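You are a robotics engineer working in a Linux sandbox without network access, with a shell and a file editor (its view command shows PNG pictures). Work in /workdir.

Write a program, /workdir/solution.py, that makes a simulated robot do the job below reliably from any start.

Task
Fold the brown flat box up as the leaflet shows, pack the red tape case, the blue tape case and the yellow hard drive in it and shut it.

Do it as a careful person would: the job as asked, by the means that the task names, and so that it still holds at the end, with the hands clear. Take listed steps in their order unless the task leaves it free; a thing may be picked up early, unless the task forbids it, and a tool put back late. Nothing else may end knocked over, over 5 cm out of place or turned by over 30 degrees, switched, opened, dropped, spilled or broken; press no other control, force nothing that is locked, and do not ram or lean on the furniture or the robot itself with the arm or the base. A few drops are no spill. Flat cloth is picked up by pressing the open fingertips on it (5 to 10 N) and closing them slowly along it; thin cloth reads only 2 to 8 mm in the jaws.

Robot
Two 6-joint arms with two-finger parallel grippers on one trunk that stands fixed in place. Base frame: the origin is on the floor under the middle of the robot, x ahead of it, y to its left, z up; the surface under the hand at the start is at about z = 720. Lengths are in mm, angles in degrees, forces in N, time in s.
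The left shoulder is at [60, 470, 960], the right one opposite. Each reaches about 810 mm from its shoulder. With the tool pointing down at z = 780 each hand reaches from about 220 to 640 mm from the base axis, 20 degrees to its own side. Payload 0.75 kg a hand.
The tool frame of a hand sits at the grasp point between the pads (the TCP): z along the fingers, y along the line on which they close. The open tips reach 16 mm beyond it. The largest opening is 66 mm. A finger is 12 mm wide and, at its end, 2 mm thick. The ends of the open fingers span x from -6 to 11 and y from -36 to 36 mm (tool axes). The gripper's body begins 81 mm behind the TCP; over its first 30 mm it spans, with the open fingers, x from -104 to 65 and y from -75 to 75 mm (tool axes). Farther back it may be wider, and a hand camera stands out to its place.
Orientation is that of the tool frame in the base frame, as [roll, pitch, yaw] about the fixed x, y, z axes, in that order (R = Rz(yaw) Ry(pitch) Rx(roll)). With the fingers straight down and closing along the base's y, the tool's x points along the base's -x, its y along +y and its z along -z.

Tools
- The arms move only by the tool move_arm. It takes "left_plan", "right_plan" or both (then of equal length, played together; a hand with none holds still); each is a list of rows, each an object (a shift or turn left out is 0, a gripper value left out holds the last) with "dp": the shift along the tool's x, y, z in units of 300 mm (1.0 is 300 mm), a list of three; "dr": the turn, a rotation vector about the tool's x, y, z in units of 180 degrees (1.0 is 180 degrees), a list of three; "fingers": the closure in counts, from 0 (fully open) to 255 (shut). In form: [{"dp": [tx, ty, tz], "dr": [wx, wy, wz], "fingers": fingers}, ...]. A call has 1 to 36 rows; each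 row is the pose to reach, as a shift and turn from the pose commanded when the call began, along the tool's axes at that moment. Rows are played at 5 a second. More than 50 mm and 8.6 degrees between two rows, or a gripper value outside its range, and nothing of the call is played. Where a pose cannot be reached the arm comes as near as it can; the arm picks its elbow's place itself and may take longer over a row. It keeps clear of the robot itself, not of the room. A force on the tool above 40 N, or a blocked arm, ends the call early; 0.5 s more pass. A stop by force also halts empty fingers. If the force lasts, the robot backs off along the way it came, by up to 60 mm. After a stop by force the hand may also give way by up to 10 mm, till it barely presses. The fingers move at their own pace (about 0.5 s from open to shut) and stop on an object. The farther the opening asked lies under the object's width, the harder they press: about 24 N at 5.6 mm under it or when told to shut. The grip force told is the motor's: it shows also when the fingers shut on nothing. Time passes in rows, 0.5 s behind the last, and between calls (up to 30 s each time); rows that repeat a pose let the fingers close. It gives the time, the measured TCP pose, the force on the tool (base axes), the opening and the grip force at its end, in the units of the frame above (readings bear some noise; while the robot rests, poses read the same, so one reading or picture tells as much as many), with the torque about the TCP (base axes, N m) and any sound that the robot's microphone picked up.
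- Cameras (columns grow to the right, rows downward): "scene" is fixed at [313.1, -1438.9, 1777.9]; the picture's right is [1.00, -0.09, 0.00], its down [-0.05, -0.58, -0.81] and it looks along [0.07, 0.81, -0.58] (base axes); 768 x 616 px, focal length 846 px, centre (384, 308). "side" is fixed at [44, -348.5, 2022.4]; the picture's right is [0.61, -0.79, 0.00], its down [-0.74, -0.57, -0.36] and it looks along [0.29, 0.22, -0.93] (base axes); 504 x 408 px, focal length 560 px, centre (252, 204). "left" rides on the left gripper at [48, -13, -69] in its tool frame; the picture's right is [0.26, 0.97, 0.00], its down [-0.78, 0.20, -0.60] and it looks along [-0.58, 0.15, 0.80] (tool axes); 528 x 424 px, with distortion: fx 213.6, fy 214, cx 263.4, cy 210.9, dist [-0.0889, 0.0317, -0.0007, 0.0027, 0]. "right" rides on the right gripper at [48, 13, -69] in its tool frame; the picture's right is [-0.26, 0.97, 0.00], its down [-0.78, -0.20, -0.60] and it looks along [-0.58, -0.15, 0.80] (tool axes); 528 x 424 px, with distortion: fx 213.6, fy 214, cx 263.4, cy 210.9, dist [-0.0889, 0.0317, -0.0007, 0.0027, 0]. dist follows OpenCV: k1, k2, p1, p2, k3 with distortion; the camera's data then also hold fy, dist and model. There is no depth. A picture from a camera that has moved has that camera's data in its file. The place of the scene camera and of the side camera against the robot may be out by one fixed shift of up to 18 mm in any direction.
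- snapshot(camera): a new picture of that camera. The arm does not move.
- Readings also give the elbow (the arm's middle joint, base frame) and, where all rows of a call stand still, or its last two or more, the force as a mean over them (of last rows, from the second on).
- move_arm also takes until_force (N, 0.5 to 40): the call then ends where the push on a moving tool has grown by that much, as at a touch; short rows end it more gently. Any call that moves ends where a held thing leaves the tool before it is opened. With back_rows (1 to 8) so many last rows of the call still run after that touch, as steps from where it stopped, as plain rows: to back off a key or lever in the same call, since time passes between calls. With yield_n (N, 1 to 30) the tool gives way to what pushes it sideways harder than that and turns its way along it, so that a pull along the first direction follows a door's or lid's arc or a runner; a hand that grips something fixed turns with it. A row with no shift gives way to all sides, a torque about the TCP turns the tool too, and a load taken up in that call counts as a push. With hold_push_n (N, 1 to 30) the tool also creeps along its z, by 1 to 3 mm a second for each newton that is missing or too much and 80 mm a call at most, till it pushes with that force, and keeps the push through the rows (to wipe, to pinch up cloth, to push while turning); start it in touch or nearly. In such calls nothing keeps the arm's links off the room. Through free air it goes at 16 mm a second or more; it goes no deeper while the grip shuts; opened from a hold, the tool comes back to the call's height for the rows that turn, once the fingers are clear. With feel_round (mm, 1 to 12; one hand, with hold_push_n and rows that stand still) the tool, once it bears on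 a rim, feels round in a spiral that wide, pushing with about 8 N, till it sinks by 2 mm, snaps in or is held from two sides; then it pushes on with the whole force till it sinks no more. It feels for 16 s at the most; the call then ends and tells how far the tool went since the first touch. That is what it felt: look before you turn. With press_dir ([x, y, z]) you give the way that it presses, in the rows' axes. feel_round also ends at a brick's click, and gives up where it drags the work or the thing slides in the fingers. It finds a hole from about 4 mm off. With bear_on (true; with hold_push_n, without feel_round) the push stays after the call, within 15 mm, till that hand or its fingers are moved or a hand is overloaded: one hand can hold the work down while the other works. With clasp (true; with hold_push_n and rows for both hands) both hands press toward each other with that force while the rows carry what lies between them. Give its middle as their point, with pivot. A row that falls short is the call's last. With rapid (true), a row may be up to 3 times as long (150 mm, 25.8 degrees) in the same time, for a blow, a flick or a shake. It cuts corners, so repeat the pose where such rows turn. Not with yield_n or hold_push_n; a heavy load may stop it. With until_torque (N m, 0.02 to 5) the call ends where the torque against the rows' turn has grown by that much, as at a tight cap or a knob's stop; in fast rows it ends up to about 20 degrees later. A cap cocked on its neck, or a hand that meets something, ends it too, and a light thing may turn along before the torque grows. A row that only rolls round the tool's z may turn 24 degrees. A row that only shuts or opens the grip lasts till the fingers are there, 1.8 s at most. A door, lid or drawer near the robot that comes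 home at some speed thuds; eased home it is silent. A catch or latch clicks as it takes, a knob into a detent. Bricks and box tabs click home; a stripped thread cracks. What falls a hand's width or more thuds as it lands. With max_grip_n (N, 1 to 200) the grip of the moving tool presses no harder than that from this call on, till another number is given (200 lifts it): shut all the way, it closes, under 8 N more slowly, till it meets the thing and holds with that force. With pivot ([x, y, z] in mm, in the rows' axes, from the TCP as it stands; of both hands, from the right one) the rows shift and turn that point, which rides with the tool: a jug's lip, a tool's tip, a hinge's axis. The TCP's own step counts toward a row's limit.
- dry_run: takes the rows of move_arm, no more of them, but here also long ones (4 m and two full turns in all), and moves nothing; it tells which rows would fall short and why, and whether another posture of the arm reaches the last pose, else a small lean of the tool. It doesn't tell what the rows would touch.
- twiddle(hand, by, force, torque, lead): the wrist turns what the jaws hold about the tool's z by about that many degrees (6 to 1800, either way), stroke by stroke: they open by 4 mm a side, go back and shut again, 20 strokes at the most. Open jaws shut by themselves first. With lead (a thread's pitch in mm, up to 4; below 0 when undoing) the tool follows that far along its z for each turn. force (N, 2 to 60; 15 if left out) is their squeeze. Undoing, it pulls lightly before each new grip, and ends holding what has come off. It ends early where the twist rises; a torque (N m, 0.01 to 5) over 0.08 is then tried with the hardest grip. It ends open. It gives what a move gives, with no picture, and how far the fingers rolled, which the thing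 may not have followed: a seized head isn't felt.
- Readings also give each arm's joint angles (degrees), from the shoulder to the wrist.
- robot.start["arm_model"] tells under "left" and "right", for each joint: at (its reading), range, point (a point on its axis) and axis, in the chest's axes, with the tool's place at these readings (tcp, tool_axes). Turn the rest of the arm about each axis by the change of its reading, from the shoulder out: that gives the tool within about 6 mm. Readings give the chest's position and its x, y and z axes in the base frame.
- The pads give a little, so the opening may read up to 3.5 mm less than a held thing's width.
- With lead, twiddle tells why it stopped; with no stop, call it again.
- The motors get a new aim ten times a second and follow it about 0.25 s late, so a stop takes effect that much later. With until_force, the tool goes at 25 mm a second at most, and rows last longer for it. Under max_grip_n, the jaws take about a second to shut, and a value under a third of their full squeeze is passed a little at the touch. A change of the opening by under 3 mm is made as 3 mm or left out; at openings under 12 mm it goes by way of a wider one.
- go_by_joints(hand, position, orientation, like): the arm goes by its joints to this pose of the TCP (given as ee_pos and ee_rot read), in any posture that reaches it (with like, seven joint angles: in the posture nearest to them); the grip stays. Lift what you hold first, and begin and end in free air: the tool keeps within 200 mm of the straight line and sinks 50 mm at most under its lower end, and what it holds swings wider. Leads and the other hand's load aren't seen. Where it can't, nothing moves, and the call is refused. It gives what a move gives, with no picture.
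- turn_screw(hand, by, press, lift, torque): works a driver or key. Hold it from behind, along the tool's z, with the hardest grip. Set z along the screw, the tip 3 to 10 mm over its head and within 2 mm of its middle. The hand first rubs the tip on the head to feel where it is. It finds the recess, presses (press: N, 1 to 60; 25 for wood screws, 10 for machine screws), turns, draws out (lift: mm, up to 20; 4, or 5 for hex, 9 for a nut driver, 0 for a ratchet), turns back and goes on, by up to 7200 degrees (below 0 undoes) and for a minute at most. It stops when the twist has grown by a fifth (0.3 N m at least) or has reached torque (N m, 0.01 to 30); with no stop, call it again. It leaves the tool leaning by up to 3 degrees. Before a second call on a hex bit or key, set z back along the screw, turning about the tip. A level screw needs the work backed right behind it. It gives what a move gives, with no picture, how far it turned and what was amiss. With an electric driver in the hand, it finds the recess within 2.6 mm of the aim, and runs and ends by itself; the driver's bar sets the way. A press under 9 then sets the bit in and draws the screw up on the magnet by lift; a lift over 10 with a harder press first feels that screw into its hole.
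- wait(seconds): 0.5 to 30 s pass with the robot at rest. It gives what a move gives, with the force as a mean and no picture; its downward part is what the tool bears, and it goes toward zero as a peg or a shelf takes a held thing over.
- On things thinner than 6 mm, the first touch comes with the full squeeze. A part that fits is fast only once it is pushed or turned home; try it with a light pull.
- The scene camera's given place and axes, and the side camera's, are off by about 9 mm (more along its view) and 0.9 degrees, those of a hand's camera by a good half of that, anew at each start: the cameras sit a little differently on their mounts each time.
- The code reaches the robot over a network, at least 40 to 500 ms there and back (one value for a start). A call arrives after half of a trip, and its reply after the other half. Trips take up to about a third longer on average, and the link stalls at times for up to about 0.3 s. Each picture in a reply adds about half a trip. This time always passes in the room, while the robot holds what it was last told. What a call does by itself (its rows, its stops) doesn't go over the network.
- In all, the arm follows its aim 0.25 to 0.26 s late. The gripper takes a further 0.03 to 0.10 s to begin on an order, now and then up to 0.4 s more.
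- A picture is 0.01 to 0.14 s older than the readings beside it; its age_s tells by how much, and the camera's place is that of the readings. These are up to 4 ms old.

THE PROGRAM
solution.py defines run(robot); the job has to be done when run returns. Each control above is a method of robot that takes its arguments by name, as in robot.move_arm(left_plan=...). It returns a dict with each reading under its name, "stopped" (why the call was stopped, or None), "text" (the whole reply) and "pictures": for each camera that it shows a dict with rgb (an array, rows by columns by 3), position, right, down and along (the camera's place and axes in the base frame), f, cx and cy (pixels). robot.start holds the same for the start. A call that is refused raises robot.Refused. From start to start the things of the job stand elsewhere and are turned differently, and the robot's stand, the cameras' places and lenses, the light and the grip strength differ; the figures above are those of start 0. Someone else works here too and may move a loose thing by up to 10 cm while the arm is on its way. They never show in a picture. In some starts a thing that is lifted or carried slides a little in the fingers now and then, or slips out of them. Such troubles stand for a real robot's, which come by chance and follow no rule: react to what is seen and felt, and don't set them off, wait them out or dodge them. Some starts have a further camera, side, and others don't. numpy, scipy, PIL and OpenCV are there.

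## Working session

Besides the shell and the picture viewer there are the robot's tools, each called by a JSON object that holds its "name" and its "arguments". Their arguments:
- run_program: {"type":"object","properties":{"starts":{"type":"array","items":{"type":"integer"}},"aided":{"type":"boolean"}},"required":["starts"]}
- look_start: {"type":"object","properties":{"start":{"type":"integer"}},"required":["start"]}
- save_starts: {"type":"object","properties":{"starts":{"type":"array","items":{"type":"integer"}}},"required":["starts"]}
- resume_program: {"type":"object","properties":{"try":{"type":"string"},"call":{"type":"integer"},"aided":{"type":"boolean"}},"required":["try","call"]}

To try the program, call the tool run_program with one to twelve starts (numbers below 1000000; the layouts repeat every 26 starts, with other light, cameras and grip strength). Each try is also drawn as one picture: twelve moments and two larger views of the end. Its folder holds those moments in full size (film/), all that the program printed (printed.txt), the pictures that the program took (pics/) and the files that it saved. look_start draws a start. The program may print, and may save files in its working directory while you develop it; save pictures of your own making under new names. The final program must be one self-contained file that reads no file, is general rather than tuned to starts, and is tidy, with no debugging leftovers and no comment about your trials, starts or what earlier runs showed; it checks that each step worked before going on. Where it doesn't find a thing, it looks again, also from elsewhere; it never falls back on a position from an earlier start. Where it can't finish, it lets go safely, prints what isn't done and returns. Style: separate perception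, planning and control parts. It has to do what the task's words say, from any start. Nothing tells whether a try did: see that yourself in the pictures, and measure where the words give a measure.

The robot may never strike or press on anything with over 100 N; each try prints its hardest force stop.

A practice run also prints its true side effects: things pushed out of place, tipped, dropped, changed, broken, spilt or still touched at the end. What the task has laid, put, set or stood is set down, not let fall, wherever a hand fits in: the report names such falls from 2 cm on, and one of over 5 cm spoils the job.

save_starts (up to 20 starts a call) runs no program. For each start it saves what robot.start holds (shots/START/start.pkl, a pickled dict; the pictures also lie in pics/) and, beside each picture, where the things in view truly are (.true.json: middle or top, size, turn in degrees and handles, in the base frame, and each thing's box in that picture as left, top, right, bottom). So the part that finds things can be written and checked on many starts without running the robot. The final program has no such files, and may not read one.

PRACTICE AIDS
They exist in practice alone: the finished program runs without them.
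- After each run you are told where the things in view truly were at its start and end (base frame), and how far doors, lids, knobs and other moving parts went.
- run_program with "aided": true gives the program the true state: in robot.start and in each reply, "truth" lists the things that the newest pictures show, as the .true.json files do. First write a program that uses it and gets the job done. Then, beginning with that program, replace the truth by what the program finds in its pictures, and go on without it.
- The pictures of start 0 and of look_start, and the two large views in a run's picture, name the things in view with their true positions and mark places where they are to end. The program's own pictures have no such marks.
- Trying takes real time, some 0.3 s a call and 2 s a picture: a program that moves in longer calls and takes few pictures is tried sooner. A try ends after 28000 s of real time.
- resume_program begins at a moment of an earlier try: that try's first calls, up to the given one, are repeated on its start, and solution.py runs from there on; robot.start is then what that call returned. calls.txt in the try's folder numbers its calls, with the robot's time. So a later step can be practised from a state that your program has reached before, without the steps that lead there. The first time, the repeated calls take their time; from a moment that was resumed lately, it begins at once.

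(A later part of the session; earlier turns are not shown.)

View /tmp/top56.png

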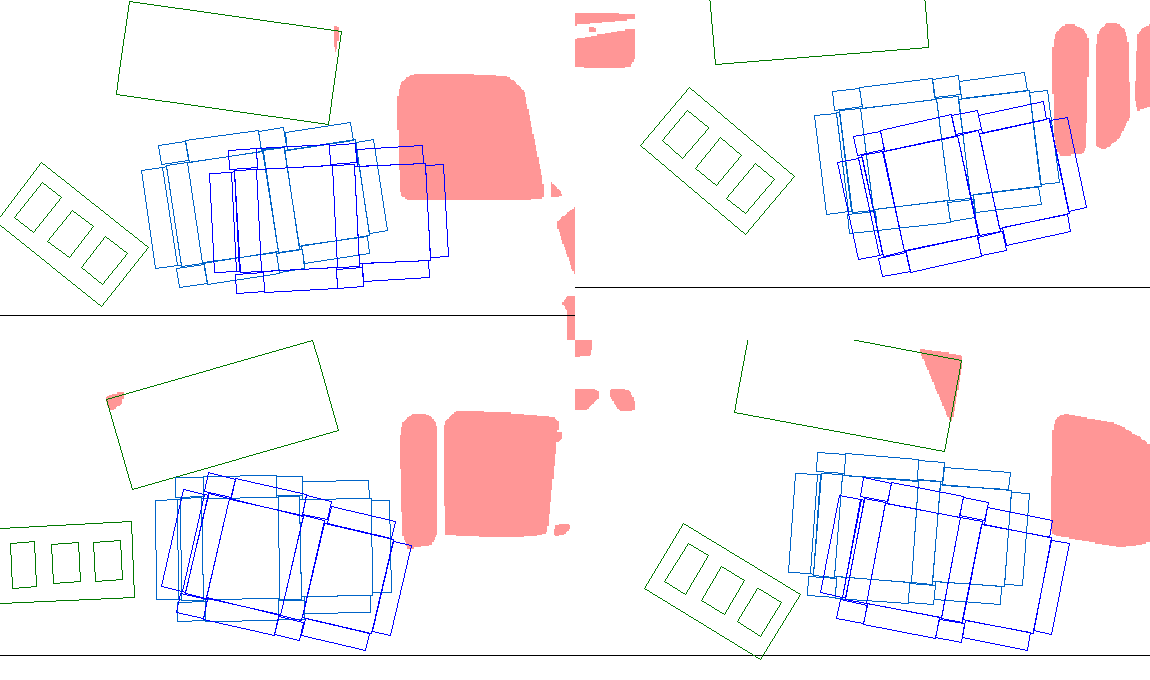

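```bash
cd /workdir; wc -l src/*.py; cat dev/show.sh; cat dev/one.sh
```

```text
    32 src/00_head.py
   141 src/10_geometry.py
   148 src/20_arms.py
   166 src/30_box.py
   170 src/40_views.py
   325 src/42_shapes.py
   228 src/45_eyes.py
   476 src/50_motions.py
   317 src/55_choice.py
   230 src/60_control.py
   312 src/70_hands.py
   364 src/80_fold.py
   108 src/85_pack.py
    21 src/90_run.py
  3038 total
#!/bin/bash
# show.sh run n [from-pattern] [width]    V=1 shows the move traces too
F='^[0-9]* [lr][0-9]* \['; [ -n "$V" ] && F='^$'
echo "#### $1 $2"; grep -v '^ *$' /workdir/runs/$1_start$2/printed.txt | grep -v '^survey' | grep -v "$F" | sed 's/; the commanded pose is now the measured one//; s/ look / /; s/ box \[/ [/; s/(the readings are from after the stop)//; s/a move ended early: //; s/the force on the tool passed its limit at/FORCE/; s/ERR\[[^]]*\]/E/g; s/stopped in row [0-9]* //; s/the held thing left the tool/LEFT/; s/== done .* saved/==/' | sed -n "/${3:-.}/,\$p" | cut -c1-${4:-150} | uniq
#!/bin/bash
# one.sh run n from to chars: the log on one line
/workdir/dev/show.sh $1 $2 "${3:-.}" 110 | sed "/${4:-NEVER}/q" | grep -v 'TEXT.*LEFT' | sed 's/ t[0-9][0-9]* / /' | tr -s ' ' | tr '\n' ';' | sed 's/ ;/;/g' | cut -c1-${5:-2500}; echo
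```

```bash
cd /workdir; cat src/55_choice.py
```

```text
# ======================================================================================================
# Planning: choosing among motions, finding a place for the box, routes through the air
# ======================================================================================================

COMFORT = 15.0      # more room than this is no better
AMPLE = 12.0        # and for more than this the box is not moved any farther
SCANT = -4.0        # as a last resort the margins are cut by so much
PARK = {side: pose([300, -400 * MIRROR[side], 1000], DOWN) for side in SIDES}


def joint_ways(side, poses):
    """The joint angles along each of some rows of tool poses. The wrist keeps its posture along a row."""
    ways = solve_joints(side, poses)
    ways = np.where(np.abs(ways[:, :1, 3:4]) > 100, flipped(ways), ways)
    return ways[:, :1] + np.cumsum(wrap(np.diff(ways, axis=1, prepend=ways[:, :1])), 1)


def joint_room(ways):
    """For each way, the margin to the joints' ends, to a stretched elbow and to a straight wrist."""
    ends = np.minimum(ways - JOINT_RANGE[:, 0], JOINT_RANGE[:, 1] - ways).min((1, 2))
    swing = np.abs(np.diff(ways[..., 3], axis=1)).max(1, initial=0)
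    rooms = np.min([2 * (ends - 4.5), ways[..., 2].min(1) - 30, np.abs(ways[..., 4]).min(1) - 11, 95 - swing], 0)
    return np.nan_to_num(rooms, nan=-50.0)


def air_room(shape, scene, item=None):
    """The margin of an arm to the robot's stand and to the things beside the box, but for an item that it takes."""
    points, fingers = np.vstack(shape), len(shape.fingers)
    radii = LINK_RADIUS * (np.arange(len(points)) >= fingers + len(shape.palm))
    rooms = [(block.distance(points) - radii)[fingers if item and name in ("board", "clutter") else 0:].min() - 6
             for name, block in scene.obstacles().items() if name != item]
    return min([(STAND.distance(points) - radii).min() - 15, *rooms])


class Choice(NamedTuple):
    """A plan with the box in a certain place."""
    plan: Plan
    room: float         # the least margin to any limit
    joints: np.ndarray
    shape: ArmShape

    @property
    def score(self):
        return min(self.room, COMFORT) - self.plan.cost


class Options:
    """Plans to choose from. What does not depend on the box's place is worked out once."""

    def __init__(self, plans, scene):
        self.plans, self.panels = list(plans), replace(scene, box=np.eye(4)).panel_blocks
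        longest = max(len(plan.keys) for plan in self.plans)
        self.poses = np.array([[key.pose for key in (plan.keys + plan.keys[-1:] * longest)[:longest]] for plan in self.plans])
        self.sides, self.costs = (np.array(column) for column in zip(*((plan.side, plan.cost) for plan in self.plans)))
        self.skin = functools.cache(self.skin)

    def skin(self, index):
        """Along a plan, in the box's frame: the fingers, the palm, the fingertips that press down, and the margin
        to the table and the panels."""
        plan = self.plans[index]
        fingers, palm = hand_skin(plan.side, self.poses[index, :len(plan.keys)], [key.gap for key in plan.keys])
        tips = np.array([apply(key.pose, TIP + [0, key.at, 0]) for key in plan.keys])
        gaps = [block.distance(np.vstack([fingers, palm])).min() for block in self.panels(plan.avoid)]
        return fingers, palm, tips[tips[:, 2] < 8], min(4 * (palm[:, 2].min() - 3.5), 3 * (min(gaps, default=99) - 6))

    def ranked(self, scene, needed=0.0, item=None):
        """The choices that leave at least the needed room, the best first."""
        ways = np.zeros((*self.poses.shape[:2], 6))
        for side in set(self.sides):
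            ways[self.sides == side] = joint_ways(side, scene.box @ self.poses[self.sides == side])
        rooms = joint_room(ways)
        queue = sorted((self.costs[index] - min(rooms[index], COMFORT), index, None) for index in np.flatnonzero(rooms >= needed))
        while queue:
            _, index, choice = heapq.heappop(queue)
            if choice:
                yield choice
            elif self.skin(index)[-1] >= needed:
                (fingers, palm, feet, room), plan = self.skin(index), self.plans[index]
                way = ways[index, :len(plan.keys)]
                shape = ArmShape(apply(scene.box, fingers), apply(scene.box, palm), link_points(plan.side, way))
                footing = apply(scene.box, feet)[:, 0].min(initial=np.inf) - scene.edge - 10
                choice = Choice(plan, min(room, rooms[index], footing, air_room(shape, scene, item)), way, shape)
                if choice.room >= needed:
                    heapq.heappush(queue, (-choice.score, index, choice))


class Step(NamedTuple):
    """The plans for the working hand and, if one is needed, for the hand that holds the box meanwhile.

    For taking an item, 'work' is a function that makes the plans from the scene.
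    """
    work: object
    hold: list = ()
    item: str = None

    def plans(self, scene):
        return self.work(scene) if callable(self.work) else self.work


def drag_step(name, shift, touches):
    return Step(lambda there: list(drag_plans(there, name, shift, touches)), item=name)


class Pick(NamedTuple):
    work: Choice
    hold: Choice        # None in a step for one hand
    room: float


class Chooser:
    """Picks the plans for a step, wherever the box may be put."""

    def __init__(self, step, scene):
        self.step, self.works, self.hand_gaps = step, Options(step.plans(scene), scene), {}
        self.holds = {side: Options(plans, scene) for side in SIDES if (plans := [plan for plan in step.hold if plan.side == side])}

    def pick(self, scene, needed=0.0):
        """The best work and hold that leave at least the needed room; None if there are none."""
        works = Options(self.step.plans(scene), scene) if callable(self.step.work) else self.works
        holds, best, best_score = {side: options.ranked(scene, needed) for side, options in self.holds.items()}, None, -np.inf
        for work in itertools.islice(works.ranked(scene, needed, self.step.item), 10):
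            other = OTHER[work.plan.side]
            if not holds:
                return Pick(work, None, work.room)
            if work.score <= best_score:
                break
            holds[other], these = itertools.tee(holds.get(other, ()))
            for hold in these:
                if hold.score - work.plan.cost <= best_score:
                    break
                cost, room = work.plan.cost + hold.plan.cost, min(work.room, hold.room, COMFORT, self.hand_gap(work, hold) - 22)
                if room >= max(needed, best_score + cost):
                    room = min(room, work.shape.links_distance(hold.shape) - 18)
                if room >= needed and room - cost > best_score:
                    best, best_score = Pick(work, hold, room), room - cost
        return best

    def hand_gap(self, work, hold):
        pair = id(work.plan), id(hold.plan)
        if pair not in self.hand_gaps:
            self.hand_gaps[pair] = least_distance(work.shape.hand, hold.shape.hand)
        return self.hand_gaps[pair]


def box_room(scene, places):
    """The margins of the box, were it at these places, to the table's edge and to the things round it."""
    poses = panel_poses(scene.angles)
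    rim = np.vstack([apply(poses[name], np.column_stack([points, np.zeros(len(points))]))
                     for name, panel in PANELS.items()
                     for points in [np.linspace(panel.outline, np.roll(panel.outline, -1, 0), 5)[1:].reshape(-1, 2)]])
    points = np.array([apply(lying(place), np.vstack([[0, 200, 0], rim])) for place in places])
    supported = np.minimum(points[:, 0, 0], places[:, 0] - 55) - scene.edge
    return np.min([supported] + [block.distance(points).min(1) for block in (STAND, *scene.obstacles().values())], 0)


def ways_for_box(scene, turning):
    """The ways along which the box can be slid, each a list of places, with its cost; the cheapest comes first."""
    here, pitch = place_of(scene.box), np.array([15.0, 15.0, 8.0])
    cells = grid(range(-16, 15), range(-12, 24), range(-9, 10) if turning else [0])
    places = here + cells * pitch
    wanted = (places[:, 0] < 530) & (places[:, 0] > 270) & (np.abs(wrap(places[:, 2] - 180)) < 48)
    room = box_room(scene, np.vstack([here, places[wanted]]))
    free = set(map(tuple, cells[wanted][room[1:] > min(room[0] - 2, 11)]))
    steps = [(step, np.linalg.norm(step * pitch * [1, 1, 2]) / 30) for step in grid(*[(-1, 0, 1)] * 3)]
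    queue = [(0.0, [(0.0, 0.0, 0.0)])]
    free.discard(queue[0][1][0])
    while queue:
        cost, way = heapq.heappop(queue)
        if cost:
            yield [here + np.multiply(cell, pitch) for cell in way[1:]], cost
        for step, length in steps:
            if (cell := tuple(way[-1] + step)) in free:
                free.remove(cell)
                heapq.heappush(queue, (cost + length, way + [cell]))


def route(side, start, goal, gap, scene, other, item=None):
    """Joint angles to pass on the way from start to goal, keeping clear of all things; the last is the goal."""
    panels = scene.panel_blocks(PANELS)

    def room_at(way):
        shape = ArmShape.at(side, way, gap)
        return min(air_room(shape, scene, item), shape.distance_to_arm(other) - 15, shape.hand[:, 2].min() - TABLE - 12,
                   min(block.distance(shape.hand).min() for block in panels) - 8)

    def room_along(way):
        legs = [np.linspace(a, b, int(np.abs((b - a) / [3, 3, 3, 8, 8, 12]).max()) + 3)[1:-1]
                for a, b in zip([start] + way, way)]
        return room_at([*np.vstack(legs), *way[:-1]])

    def lifted(q, height):
        over = joints_for(side, raised(tool_pose(side, q), height), q)
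        return q - [0, height / 8, 0, 0, 0, 0] if over is None or joint_room(over[None, None]) < -5 else over

    ways = [[goal]]
    for height in (60, 140):
        ways += [[lifted(start, height), goal], [lifted(goal, height), goal],
                 [lifted(start, height), lifted(goal, height), goal]]
    ways.append([lifted(start, 100), joints_for(side, PARK[side]), lifted(goal, 100), goal])
    enough, rated = min(room_at([start, goal]), 10.0) - 3, []
    for way in ways:
        rated.append((room_along(way), way))
        if rated[-1][0] >= enough:
            return way
    room, way = max(rated, key=lambda pair: pair[0])
    if room < min(enough, -5):
        raise Mishap(f"no free way for the {side} hand")
    return way


def room_for(scene, steps):
    """A rating of places for the box: the room that they leave these steps, or None if that is less than needed."""
    choosers = [Chooser(step, scene) for step in steps]

    def room_at(place, needed):
        there, room = replace(scene, box=lying(place)), AMPLE
        for chooser in choosers:
            if not (pick := chooser.pick(there, needed)):
                return None
            room = min(room, pick.room)
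        return room

    return room_at


def room_beside(scene, block):
    """A rating of places for the box by how far they keep it from a block."""
    def room_at(place, needed):
        room = box_room(replace(scene, bystanders={"": block}, items={}), place[None])[0] - 8
        return min(room, AMPLE) if room >= needed else None

    return room_at


def better_place(scene, room_at, handles, turning, least=0.0):
    """The way to a place that a rating gives more room, and the choice of a hand that can slide the box there."""
    held = [choice.plan for choice in Options(handles, scene).ranked(scene)]

    def handle_for(way):
        moves = [inv(scene.box) @ lying(place) for place in way[::-3][::-1]]
        def carried(plan):
            keys = plan.keys + [plan.keys[-1].moved(move) for move in moves] + [plan.keys[0].moved(moves[-1])]
            return plan._replace(keys=keys, avoid=())
        return next(Options(map(carried, held[:40]), scene).ranked(scene), None)

    here = room_at(place_of(scene.box), least)
    best, (best_score, farthest) = None, (-np.inf, np.inf) if here is None else (here + 2, 4.0)
    for way, cost in ways_for_box(scene, turning) if held else ():
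        if AMPLE - cost <= best_score or cost > farthest:
            break
        room = room_at(way[-1], max(best_score + cost, least + 0.5))
        if room is not None and (handle := handle_for(way)):
            best, best_score, farthest = (way, handle), room - cost, min(farthest, cost + 2.5)
    return best


def nearer_place(scene, name):
    """The shift that brings an item nearest to a shoulder, on the same support and clear of the other things."""
    block, board = item_block(name, scene.items[name]), scene.bystanders.get("board")
    support = "board" if name in scene.on_board() else None
    others = [other for key, other in scene.obstacles().items() if key not in (name, support)] + scene.panel_blocks(PANELS)
    core = block._replace(half=block.half * [0.5, 0.5, 0]).corners - UP * (block.half[2] + 3)

    def free(shift):
        return ((board.distance(core + shift) < 0).all() if support else (core + shift)[:, 0].min() > scene.edge) and all(
            other.distance(block.corners + shift).min() > 14 for other in others)

    def reach(shift):
        return min(np.linalg.norm(block.pose[:3, 3] + shift - SHOULDER[side]) for side in SIDES)

    shifts = [length * np.array([*heading(way), 0]) for way in range(0, 360, 15) for length in (25, 45, 65)]
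    return min(filter(free, shifts), key=reach, default=None)


def board_shifts(scene):
    """Shifts of the work board away from the box's front that keep it on the table and clear of all else."""
    board = scene.bystanders["board"]
    top = apply(board.pose, grid(*[np.linspace(-1, 1, 7)] * 2, [1]) * board.half)
    others = [other for name, other in scene.obstacles().items() if name not in ("board", *scene.on_board())]
    for bearing in (90, 70, 110):
        way = np.array([*heading(bearing), 0])
        shift = way * min(np.abs(way @ board.pose[:3, :3]) @ board.half - 25, 85)
        rooms = [other.distance(top + shift).min() for other in others]
        if min(*rooms, board.pose[0, 3] + shift[0] - scene.edge - 50) > 12:
            yield shift


def middle_of(scene, names):
    """The middle of some panels, in the box's frame."""
    return apply(inv(scene.box), np.mean([block.pose[:3, 3] for block in scene.panel_blocks(names or ["floor"])], 0))


def view_plans(scene, target, creases, shunned):
    """Looks at a point of the box. The cheap ones show how some creases are bent, and keep away from some points."""
    poses = panel_poses(scene.angles)
    for plan in look_plans(target):
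        sight, cost = np.linspace(plan.style, target, 12)[:-2], plan.cost
        for name in creases:
            across = np.cross(plan.style - target, poses[name][:3, :3] @ [*PANELS[name].axis, 0])
            cost += 8 * max(0.9 - abs(unit(across) @ poses[name][:3, 2]), 0) / len(creases)
        if len(shunned):
            cost += max(60 - cdist(sight, apply(inv(scene.box), shunned)).min(), 0) / 5
        yield plan._replace(cost=cost)


def survey_choices(scene, side, count):
    """Looks at the flat blank in postures that differ as much as they can, so that each joint's offset shows."""
    for ys, distances, tilts in (((-30, 90), (280, 220), (0, 20, 38)), ((-100, -30), (330, 280, 220), (20, 38, 52))):
        plans = [plan for y in ys for plan in look_plans([0, y, 0], distances, tilts) if plan.side == side]
        choices = [choice for choice in Options(plans, scene).ranked(scene, 18) if abs(choice.joints[0, 3]) < 85]
        if len(choices) > 3 * count:
            break
    postures = np.array([choice.joints[0] * [2, 2, 2, 1.5, 1.5, 1] for choice in choices]).reshape(-1, 6)
    taken = [0][:len(choices)]
    while len(taken) < min(count, len(choices)):
        taken.append(cdist(postures, postures[taken]).min(1).argmax())
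    return sorted((choices[index] for index in taken), key=lambda choice: choice.joints[0, 5])
```

```bash
cd /workdir; cat src/30_box.py src/70_hands.py
```

```text
# ======================================================================================================
# Models: the box and the scene
# ======================================================================================================

CARD = 3.0


class Panel(NamedTuple):
    """A panel of the blank, in the box's frame: origin under the floor's middle, y toward the lid."""
    parent: str
    hinge: tuple            # a point of its crease
    axis: tuple             # folding up turns it about this direction
    outline: np.ndarray     # anticlockwise, as it lies in the flat blank


def _panels():
    mirrored = lambda half: [(-x, y) for x, y in reversed(half)]
    whole = lambda half: np.array(half + mirrored(half), float)
    panels = {
        "floor": Panel("", (0, 0), (1, 0), whole([(101.5, -76.5), (101.5, 76.5)])),
        "front": Panel("floor", (0, -76.5), (-1, 0), whole([(102.8, -119.4), (102.8, -76.5)])),
        "top": Panel("front", (0, -119.4), (-1, 0), whole([(99.1, -126.3), (99.5, -119.4)])),
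        "inner": Panel("top", (0, -126.3), (-1, 0), whole([(39.5, -167), (40, -169.9), (73, -169.9), (73.5, -167),
                                                           (96.3, -167), (99.1, -126.3)])),
        "back": Panel("floor", (0, 76.5), (1, 0), whole([(102.8, 76.5), (102.8, 119.6)])),
        "lid": Panel("back", (0, 119.6), (1, 0), whole([(97, 119.6), (97, 262.5)])),
        "tuck": Panel("lid", (0, 262.5), (1, 0), whole([(92.5, 262.5), (81, 299.2)])),
    }
    side = [(101.5, -73.2), (145, -73.2), (145, 73.2), (101.5, 73.2)]
    front_ear = [(105, -73.2), (105, -128.7), (132.8, -128.7), (143.1, -109), (143.1, -73.2)]
    back_ear = [(105, 73.2), (143.1, 73.2), (143.1, 104.7), (133.2, 124.7), (105, 124.7)]
    wing = [(97, 125.5), (104.5, 127.6), (111.2, 131.8), (117.6, 138.6), (123.3, 147.1), (128.4, 156),
            (132.6, 165.6), (132.6, 244.1), (97, 257.8)]
    for sign, name in ((1, "right"), (-1, "left")):
        own = lambda half: np.array(half if sign > 0 else mirrored(half), float)
        panels[name + " side"] = Panel("floor", (sign * 101.5, 0), (0, -sign), own(side))
        panels[name + " front ear"] = Panel(name + " side", (0, -73.2), (-1, 0), own(front_ear))
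        panels[name + " back ear"] = Panel(name + " side", (0, 73.2), (1, 0), own(back_ear))
        panels[name + " wing"] = Panel("lid", (sign * 97, 0), (0, -sign), own(wing))
    return panels


PANELS = _panels()
CREASES = [name for name in PANELS if name != "floor"]
EARS = [name for name in PANELS if name.endswith("ear")]
WALLS = ("left side", "right side", "front", "inner")
WALL = 44.5                 # height of the standing walls
TAB = 2.9                   # so far the tabs stand out from the inner wall
FRONT = ("front", "top", "inner")
FRONT_RESTS = [(50, 68, 45), (34, 68, 2), (14, 68, 2)]      # their angles when the front has sprung open


def can_rest(angles):
    """Whether the front can rest like this: it stays upright only when it is rolled right over."""
    front, top, inner = (angles[name] for name in FRONT)
    return top < 92 and (front < 56 and top + inner < 135 or 83 < front < 94 and 155 < top + inner < 186)


def carried_by(*creases):
    """The panels that move when these creases bend."""
    names = []
    for name in CREASES:
        if name in creases or PANELS[name].parent in names:
            names.append(name)
    return names


def crease_frame(name, along=0.0):
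    """A frame under a crease of the flat blank: x out over the flap, y along the crease, z up."""
    panel = PANELS[name]
    y = -np.array([*panel.axis, 0.0])
    return pose(np.array([*panel.hinge, 0.0]) + np.abs(y) * along, np.column_stack([np.cross(y, UP), y, UP]))


def flap_length(name):
    """From a crease to the free edge of its flap. The wall top is taken together with the inner wall."""
    frame = crease_frame(name)
    outline = PANELS["inner" if name == "top" else name].outline
    return ((outline - frame[:2, 3]) @ frame[:2, 0]).max() - TAB * (name == "top")


def panel_poses(angles):
    """For each panel, the move that takes it from the flat blank to where it is folded."""
    poses = {"floor": np.eye(4)}
    for name in CREASES:
        panel = PANELS[name]
        point = np.array([*panel.hinge, CARD / 2])
        R = from_rotvec(np.array([*panel.axis, 0.0]) * angles[name])
        poses[name] = poses[panel.parent] @ pose(point - R @ point, R)
    return poses


ITEM_SIZES = {"red tape case": (79.0, 54.0, 16.0), "blue tape case": (79.0, 54.0, 16.0),
              "yellow hard drive": (90.0, 48.0, 16.0)}
BOARD = 12.0                # the thickness of the work board


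def item_block(name, foot):
    """The block of an item, from the pose of the middle of its underside."""
    half = np.array(ITEM_SIZES[name]) / 2
    return Block(foot @ pose(UP * half[2]), half)


class Clutter(NamedTuple):
    """The low things on the table, as a map of the distance to the nearest of them."""
    corner: np.ndarray
    room: np.ndarray
    PITCH, HEIGHT = 2.5, 13.0

    def distance(self, points):
        cells = np.clip((points[..., :2] - self.corner) / self.PITCH + 0.5, 0, np.array(self.room.shape) - 1).astype(int)
        return np.hypot(self.room[cells[..., 0], cells[..., 1]], np.maximum(points[..., 2] - TABLE - self.HEIGHT, 0))


@dataclass
class Scene:
    """What is known of the things on the table."""
    box: np.ndarray = field(default_factory=lambda: np.eye(4))
    angles: dict = field(default_factory=lambda: dict.fromkeys(CREASES, 0.0))
    worked: set = field(default_factory=set)        # creases that may have moved since the box was flat
    fast: set = field(default_factory=set)          # creases that cannot move any more
    items: dict = field(default_factory=dict)       # name: pose of the middle of its underside
    packed: list = field(default_factory=list)
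    bystanders: dict = field(default_factory=dict)  # name: block or map of something that has to stay where it is
    edge: float = 190.0                             # the x at which the table begins

    def bend(self, name):
        """The angle of a flap. The two creases of the narrow wall top count as one."""
        return self.angles[name] + self.angles["inner"] * (name == "top")

    def panel_blocks(self, names):
        poses, blocks = panel_poses(self.angles), []
        for name in names:
            low, high = PANELS[name].outline.min(0), PANELS[name].outline.max(0)
            blocks.append(Block(self.box @ poses[name] @ pose([*(low + high) / 2, CARD / 2]),
                                np.array([*(high - low) / 2, CARD / 2])))
        return blocks

    def move_box(self, box):
        for name in self.packed:
            self.items[name] = box @ inv(self.box) @ self.items[name]
        self.box = box

    def within_box(self, point):
        return bool((np.abs(apply(inv(self.box), [*point[:2], TABLE])[:2]) < [100, 75]).all())

    def set_item(self, name, foot):
        self.items[name] = foot
        self.packed[:] = [other for other in self.packed if other != name] + [name] * self.within_box(foot[:, 3])

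    def on_board(self):
        """The items that lie on the work board, the one nearest to its middle first."""
        board = self.bystanders.get("board")
        names = [name for name, T in self.items.items() if board and board.distance(T[:3, 3]) < 6]
        return sorted(names, key=lambda name: apart(board.pose, self.items[name])[0])

    def move_board(self, move):
        self.items.update({name: move @ self.items[name] for name in self.on_board()})
        self.bystanders["board"] = self.bystanders["board"]._replace(pose=move @ self.bystanders["board"].pose)

    def pose_of(self, item=None):
        return self.box if item is None else self.items[item]

    def obstacles(self):
        loose = {name: item_block(name, T) for name, T in self.items.items() if name not in self.packed}
        return {**self.bystanders, **loose}


class Hands:
    """The moves that all steps share: going to the work, landing, holding the box down and sliding it."""

    def __init__(self, rig, eyes, scene):
        self.rig, self.eyes, self.scene = rig, eyes, scene
        self.arms = rig.arms
        self.hold = None        # the plan of the hand that holds the box down
        self.board_home = None  # where the work board belongs, while it is drawn aside

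    def on_box(self, keys):
        return [key.moved(self.scene.box) for key in keys]

    def travel(self, side, q, item=None):
        arm = self.arms[side]
        if np.abs(q - arm.aim - arm.offset).max() > 1.5:
            for stop in route(side, arm.joints, q, arm.gap, self.scene, self.arms[OTHER[side]].shape, item):
                self.rig.jump(side, stop)

    def park(self, side):
        self.travel(side, joints_for(side, PARK[side]))

    def clear_of(self, choice):
        """Parks the other hand if it is idle and in the way of a plan."""
        other = OTHER[choice.plan.side]
        if not (self.hold and self.hold.side == other) and choice.shape.distance_to_arm(self.arms[other].shape) < 55:
            self.park(other)

    def go_to(self, choice, item=None):
        """Takes a hand to where its plan hovers."""
        self.clear_of(choice)
        self.travel(choice.plan.side, choice.joints[0], item)

    def land(self, side, key, press=0.0, within=1.5):
        """Comes down on a key from where the hand hovers."""
        if abs(key.gap - self.arms[side].wanted_gap) > 6:
            self.rig.grip(side, key.gap, rows=2)
        self.rig.follow(side, [key.above(HOVER), key.above(8)], step=20, max_grip_n=200)
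        self.rig.settle(side, within)
        self.rig.follow(side, [key.above(4), key] + [key.pressing(press)] * (press > 0), step=4)

    def rise(self, side, gap=None, height=HOVER):
        key = self.arms[side].key.above(0)
        free = key._replace(gap=key.gap if gap is None else gap)
        self.rig.follow(side, [key, key.above(3), free.above(6), free.above(12), free.above(height)], step=20, max_grip_n=200)

    def let_go(self):
        if self.hold:
            side, self.hold = self.hold.side, None
            self.rise(side, height=HOVER + 15)

    def recover(self, touched):
        """After a mishap: frees the hands and looks again."""
        self.come_free()
        try:
            self.inspect(*touched)
        except Mishap as mishap:
            print(f"looking again: {mishap}")

    def retire(self):
        """Frees the hands and takes them away from the work."""
        self.come_free()
        for side in SIDES * 2:
            try:
                self.park(side)
            except Mishap as mishap:
                print(f"parking the {side} hand: {mishap}")

    def come_free(self):
        """Opens the hands that are at the work, and draws them back and up; one that holds the box goes last."""
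        holding, self.hold = self.hold and self.hold.side, None
        for side in sorted(SIDES, key=lambda side: side == holding):
            if self.near_box(side):
                for back in (35, 0):
                    with contextlib.suppress(Mishap):
                        self.withdraw(side, back)
                        break

    def near_box(self, side):
        fingers = self.arms[side].shape.fingers
        return fingers[:, 2].min() < TABLE + 70 or min(block.distance(fingers).min() for block in self.scene.panel_blocks(PANELS)) < 25

    def withdraw(self, side, back):
        arm = self.arms[side]
        self.rig.follow(side, [arm.key.above(0)], fingers=False)
        self.rig.grip(side, min(arm.gap + 18, OPEN))
        key = backed_off(arm.key, back)
        self.rig.follow(side, [key, key.above(max(TABLE + 90 - apply(key.pose, TIP)[2], 15))], step=15)

    def spares_hold(self, choice):
        return not self.hold or (choice.plan.side != self.hold.side and choice.shape.distance_to_arm(self.arms[self.hold.side].shape) > 25)

    def look_round(self, target, creases, read):
        """Looks at a point of the box's frame, from one place after another, until the views can be read."""
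        views, been = [], []
        for _ in range(4):
            shunned = np.vstack([*been, self.arms[self.hold.side].shape.hand if self.hold else np.zeros((0, 3))])
            plans = self.with_travel(view_plans(self.scene, target, creases, shunned))
            choice = next(filter(self.spares_hold, Options(plans, self.scene).ranked(self.scene)), None)
            if choice:
                self.go_to(choice)
                if self.arms[choice.plan.side].gap < OPEN - 12:
                    self.rig.grip(choice.plan.side, OPEN, rows=1)
                been.append(apply(self.scene.box, choice.plan.style))
            views += self.eyes.views_of(apply(self.scene.box, target))
            if read(views):
                return True
            if not choice or len(been) > 1:
                self.let_go()
        return False

    def inspect(self, *touched):
        """Measures the box's place and its creases, above all those that were just worked on."""
        for wide in (False, True):
            if self.look_round(middle_of(self.scene, touched), touched, lambda views: self.eyes.study_box(views, touched, wide)):
                return
            if not self.eyes.box_lost:
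                return print("the pictures leave doubt about the box")
            for side in SIDES:
                self.park(side)
        raise Stuck("the box cannot be made out")

    def find_item(self, name):
        """Measures where an item lies; if it is not where it was, looks all over the table."""
        scene = self.scene
        last = [apply(inv(scene.box), scene.items[name][:3, 3])] if name in scene.items else []
        for target in last + [[0, y, 0] for y in (-300, -100, 150)]:
            if self.look_round(np.array(target), (), lambda views: self.eyes.place_item(name, views)):
                return
        raise Stuck(f"the {name} is not to be seen")

    def with_travel(self, plans):
        """The same plans, dearer by the way that each hand has to go."""
        def way(plan):
            distance, angle = apart(self.arms[plan.side].pose, self.scene.box @ plan.keys[0].pose)
            return min(distance / 150 + angle / 30, 3.0)
        return [plan._replace(cost=plan.cost + way(plan)) for plan in plans]

    def pick(self, step, needed=0.0):
        """Picks the plans of a step, keeping the present hold if it will do. None if there are none."""
        step = step._replace(work=self.with_travel(step.plans(self.scene)))
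        keeping = any(plan is self.hold for plan in step.hold)
        return (keeping and Chooser(step._replace(hold=[self.hold]), self.scene).pick(self.scene, 3)
                or Chooser(step, self.scene).pick(self.scene, needed))

    def prepare(self, step, *later):
        """Makes room for a step, and if it can for later ones too; sets the holding hand and brings the working
        one over its work. Gives that hand's plan."""
        moves, looks = 0, 0
        while moves < 5 and looks < 5:
            pick = self.pick(step, SCANT)
            if not pick or pick.room < (2 if moves == 0 else 0 if moves < 3 else SCANT):
                if (later and self.make_room(room_for(self.scene, [step, *later])) or self.make_room(room_for(self.scene, [step]))
                        or not pick and (self.make_room(room_for(self.scene, [step]), SCANT) or self.draw_board_aside(step))):
                    moves += 1
                    continue
            if not pick:
                raise OutOfReach("no hand can get at the work")
            planned, looks = self.scene.pose_of(step.item), looks + 1
            if not (pick.hold and pick.hold.plan is self.hold):
                self.let_go()
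                if pick.hold and not self.take_hold(pick.hold, planned, looks > 2):
                    continue
            if self.arrive(pick.work, planned, step.item, looks > 2):
                return pick.work.plan
            self.let_go()
        raise Mishap("things do not stay where they are seen")

    def arrive(self, choice, planned, item=None, trusting=False):
        """Takes a hand over its work and looks. Tells whether the box, or the item, is still where it was.

        If the box cannot be made out from there, it is looked at from elsewhere, unless that has just been done.
        """
        self.go_to(choice, item)
        views = self.eyes.views_of(apply(self.arms[choice.plan.side].pose, TIP + [0, 0, HOVER]))
        if item and not self.eyes.place_item(item, views) and not trusting:
            self.find_item(item)
            return False
        if not item and not self.eyes.check_box(views) and not trusting:
            self.inspect()
            return False
        distance, angle = apart(planned, self.scene.pose_of(item))
        return distance < 14 and angle < (8 if item else 4)

    def take_hold(self, choice, planned, trusting):
        if not self.arrive(choice, planned, trusting=trusting):
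            return False
        self.land(choice.plan.side, self.on_box(choice.plan.keys)[-1], press=HOLD, within=4)
        self.hold = choice.plan
        return True

    def find_room(self, scene, rating, least=0.0):
        grips = list(wall_grip_plans(scene))
        return better_place(scene, rating, self.with_travel(grips or FLOOR_HANDLES), bool(grips), least)

    def make_room(self, rating, least=0.0):
        """Slides the box to the nearest place that a rating gives enough room. Tells whether there is one."""
        found = self.find_room(self.scene, rating, least)
        if found:
            way, choice = found
            self.let_go()
            if self.arrive(choice, self.scene.box):
                key = choice.plan.keys[1]
                self.slide_box(choice.plan.side, key, way, press=0 if key.gap else HOLD)
        return bool(found)

    def slide_box(self, side, key, way, press):
        self.land(side, key.moved(self.scene.box), press=press, within=3)
        if not press:
            self.rig.grip(side, 0)
        self.rig.follow(side, [key.pressing(press).moved(lying(place)) for place in way], step=16, turn=4, fingers=False)
        self.scene.move_box(lying(way[-1]))
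        self.rig.grip(side, key.gap, rows=2)
        self.rise(side)
        self.inspect()

    def drag(self, name, shift, touches, force):
        """Sets a hand on an item or beside it, and draws along what it presses on."""
        plan = self.prepare(drag_step(name, shift, touches))
        start = plan.style.moved(self.scene.items[name])
        self.land(plan.side, start, press=force, within=2)
        self.rig.follow(plan.side, [start.moved(pose(shift)).pressing(force)], step=6)
        self.rise(plan.side)

    def board_at_home(self):
        return not self.board_home or apart(self.board_home.pose, self.scene.bystanders["board"].pose)[0] < 25

    def draw_board_aside(self, step):
        """Where the work board leaves a step no room, it is drawn aside for a while. Tells whether that helps."""
        scene = self.scene
        if step.item or not self.board_at_home() or len(scene.on_board()) < 2:
            return False
        for shift in board_shifts(scene):
            there = copy.deepcopy(scene)
            there.move_board(pose(shift))
            if self.find_room(there, room_for(there, [step])):
                self.board_home = self.board_home or scene.bystanders["board"]
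                self.draw_board(self.board_home.pose[:3, 3] + shift)
                return True
        return False

    def draw_board(self, goal):
        """Draws the work board toward a goal, with the fingers astride one item. Another shows how far it has come."""
        scene, names = self.scene, self.scene.on_board()
        if len(names) < 2:
            raise Mishap("the work board cannot be made out")
        shift = goal - scene.bystanders["board"].pose[:3, 3]
        handle = max(names, key=lambda name: bool(self.pick(drag_step(name, shift, board_grips()), SCANT)))
        witness = [name for name in names if name != handle][-1]
        self.find_item(witness)
        self.drag(handle, shift, board_grips(), BOARD_DRAG)
        scene.move_board(pose(shift))
        expected = scene.items[witness]
        self.find_item(witness)
        seen, scene.items[witness] = scene.items[witness], expected
        scene.move_board(lying(place_of(seen)) @ inv(lying(place_of(expected))))


FLOOR_HANDLES = [plan for plan in hold_plans([(0, 0), (60, 0)]) if plan.cost < 3.5]


class Worker:
    """What the parts of the job share."""

    def __init__(self, hands):
        self.hands, self.rig, self.eyes, self.scene = hands, hands.rig, hands.eyes, hands.scene
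        self.angles = hands.scene.angles

    def until(self, done, attempt, what, tries, touched=()):
        """Repeats an attempt, which may touch some creases, until the pictures show that it is done."""
        for _ in range(tries):
            if done():
                return
            try:
                attempt()
            except Mishap as mishap:
                print(f"{what}: {mishap}")
                self.hands.recover(touched)
        if not done():
            raise Stuck(f"could not {what}")


class Surveyor(Worker):
    """The first look round: it calibrates arms and cameras on the flat blank, and finds the other things."""

    def survey(self):
        self.mapped = False
        self.until(lambda: self.mapped, self.attempt, "make out the flat box", 3)
        for name in ITEM_SIZES:
            if name not in self.scene.items:
                self.hands.find_item(name)

    def attempt(self):
        hands, eyes = self.hands, self.eyes
        found = eyes.find_blank()
        for side in SIDES:
            hands.park(side)
        if not found:
            return eyes.begin_survey()
        eyes.calibrate_by(*eyes.fixed)
        eyes.find_leaflet()
        for side in SIDES:
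            for choice in survey_choices(self.scene, side, 7):
                hands.travel(side, choice.joints[0])
                eyes.calibrate_by(side)
            hands.park(side)
        eyes.calibrate_by(*eyes.fixed)
        if not eyes.blank_stayed() or not eyes.calibrated():
            return eyes.begin_survey()
        eyes.map_table()
        self.mapped = True
```

```bash
cd /workdir; dev/one.sh 074 61 . NEVER 7000
```

```text
#### 074 61;edge 190.0 board [273. 152.] [-5. 2.] box err [-4.5 1.5 -0.5] items [-4.8 2.5 0. 0.3] [-4.1 2.4 -0. -0;== s0 at call 36 t 52.6;54 *rs=19;75 *rs=36 [ 420. -18. -173.];91 [ 390. -98. -168.];110 *rs=90(94) rfe=-44 rbe=-44;126;147 *ls=18;164 *ls=37 [ 357. -114. -174.];183 *ls=94;== s1 at call 183 t 253.9;206 *rbe=82 [ 362. -110. -167.];218 *lbe=73;235;253 *rfe=70;267 *rfe=88;287 *lfe=70;310 *lfe=90;== s2 at call 311 t 453.6;331 [ 380. -135. -178.];355 *to=9;377 *to=20;394 *to=33;410 *to=43(48);429 *to=66(73);445;465 *fr=28 *to=52(58);TEXT 495 heard: click, click;501 *fr=90 *to=179 lfe=82(90);== s3 at call 501 t 707.9;520;537 *rw=20;553 *rw=92;573 *lw=18;592 *lw=94;611 *tu=22;628 *tu=55;== s4 at call 628 t 891.0;652 *rbe=94;673 *lbe=90;== s5 at call 673 t 938.0;696 *ba=33 *li=-1;== s6 at call 697 t 972.5;703 item blu [ -31 -385 12 -48];724 check True moved 6;724 item blu [-46 3 3 -90];728 item red [ 44 -327 12 -47];750 item red [ 49 7 3 -90];770 item blu [-58 2 3 90];774 item red [ 57 6 3 -89];779 item yel [ -87 -442 12 -48];801 item yel [ 0 5 3 -90];806 item red [ 65 9 3 -88];811 item red [ 63 9 3 -88];821 item red [ 56 6 3 -87];825 item blu [-64 2 3 90];829 item blu [-65 3 3 90];841 item blu [-55 5 3 90];== s7 at call 841 t 1112.2;876 *ba=88 *li=95 *tu=66(84) lbe=80(89);== s8 at call 876 t 1187.0;FINISHED to=84;
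```

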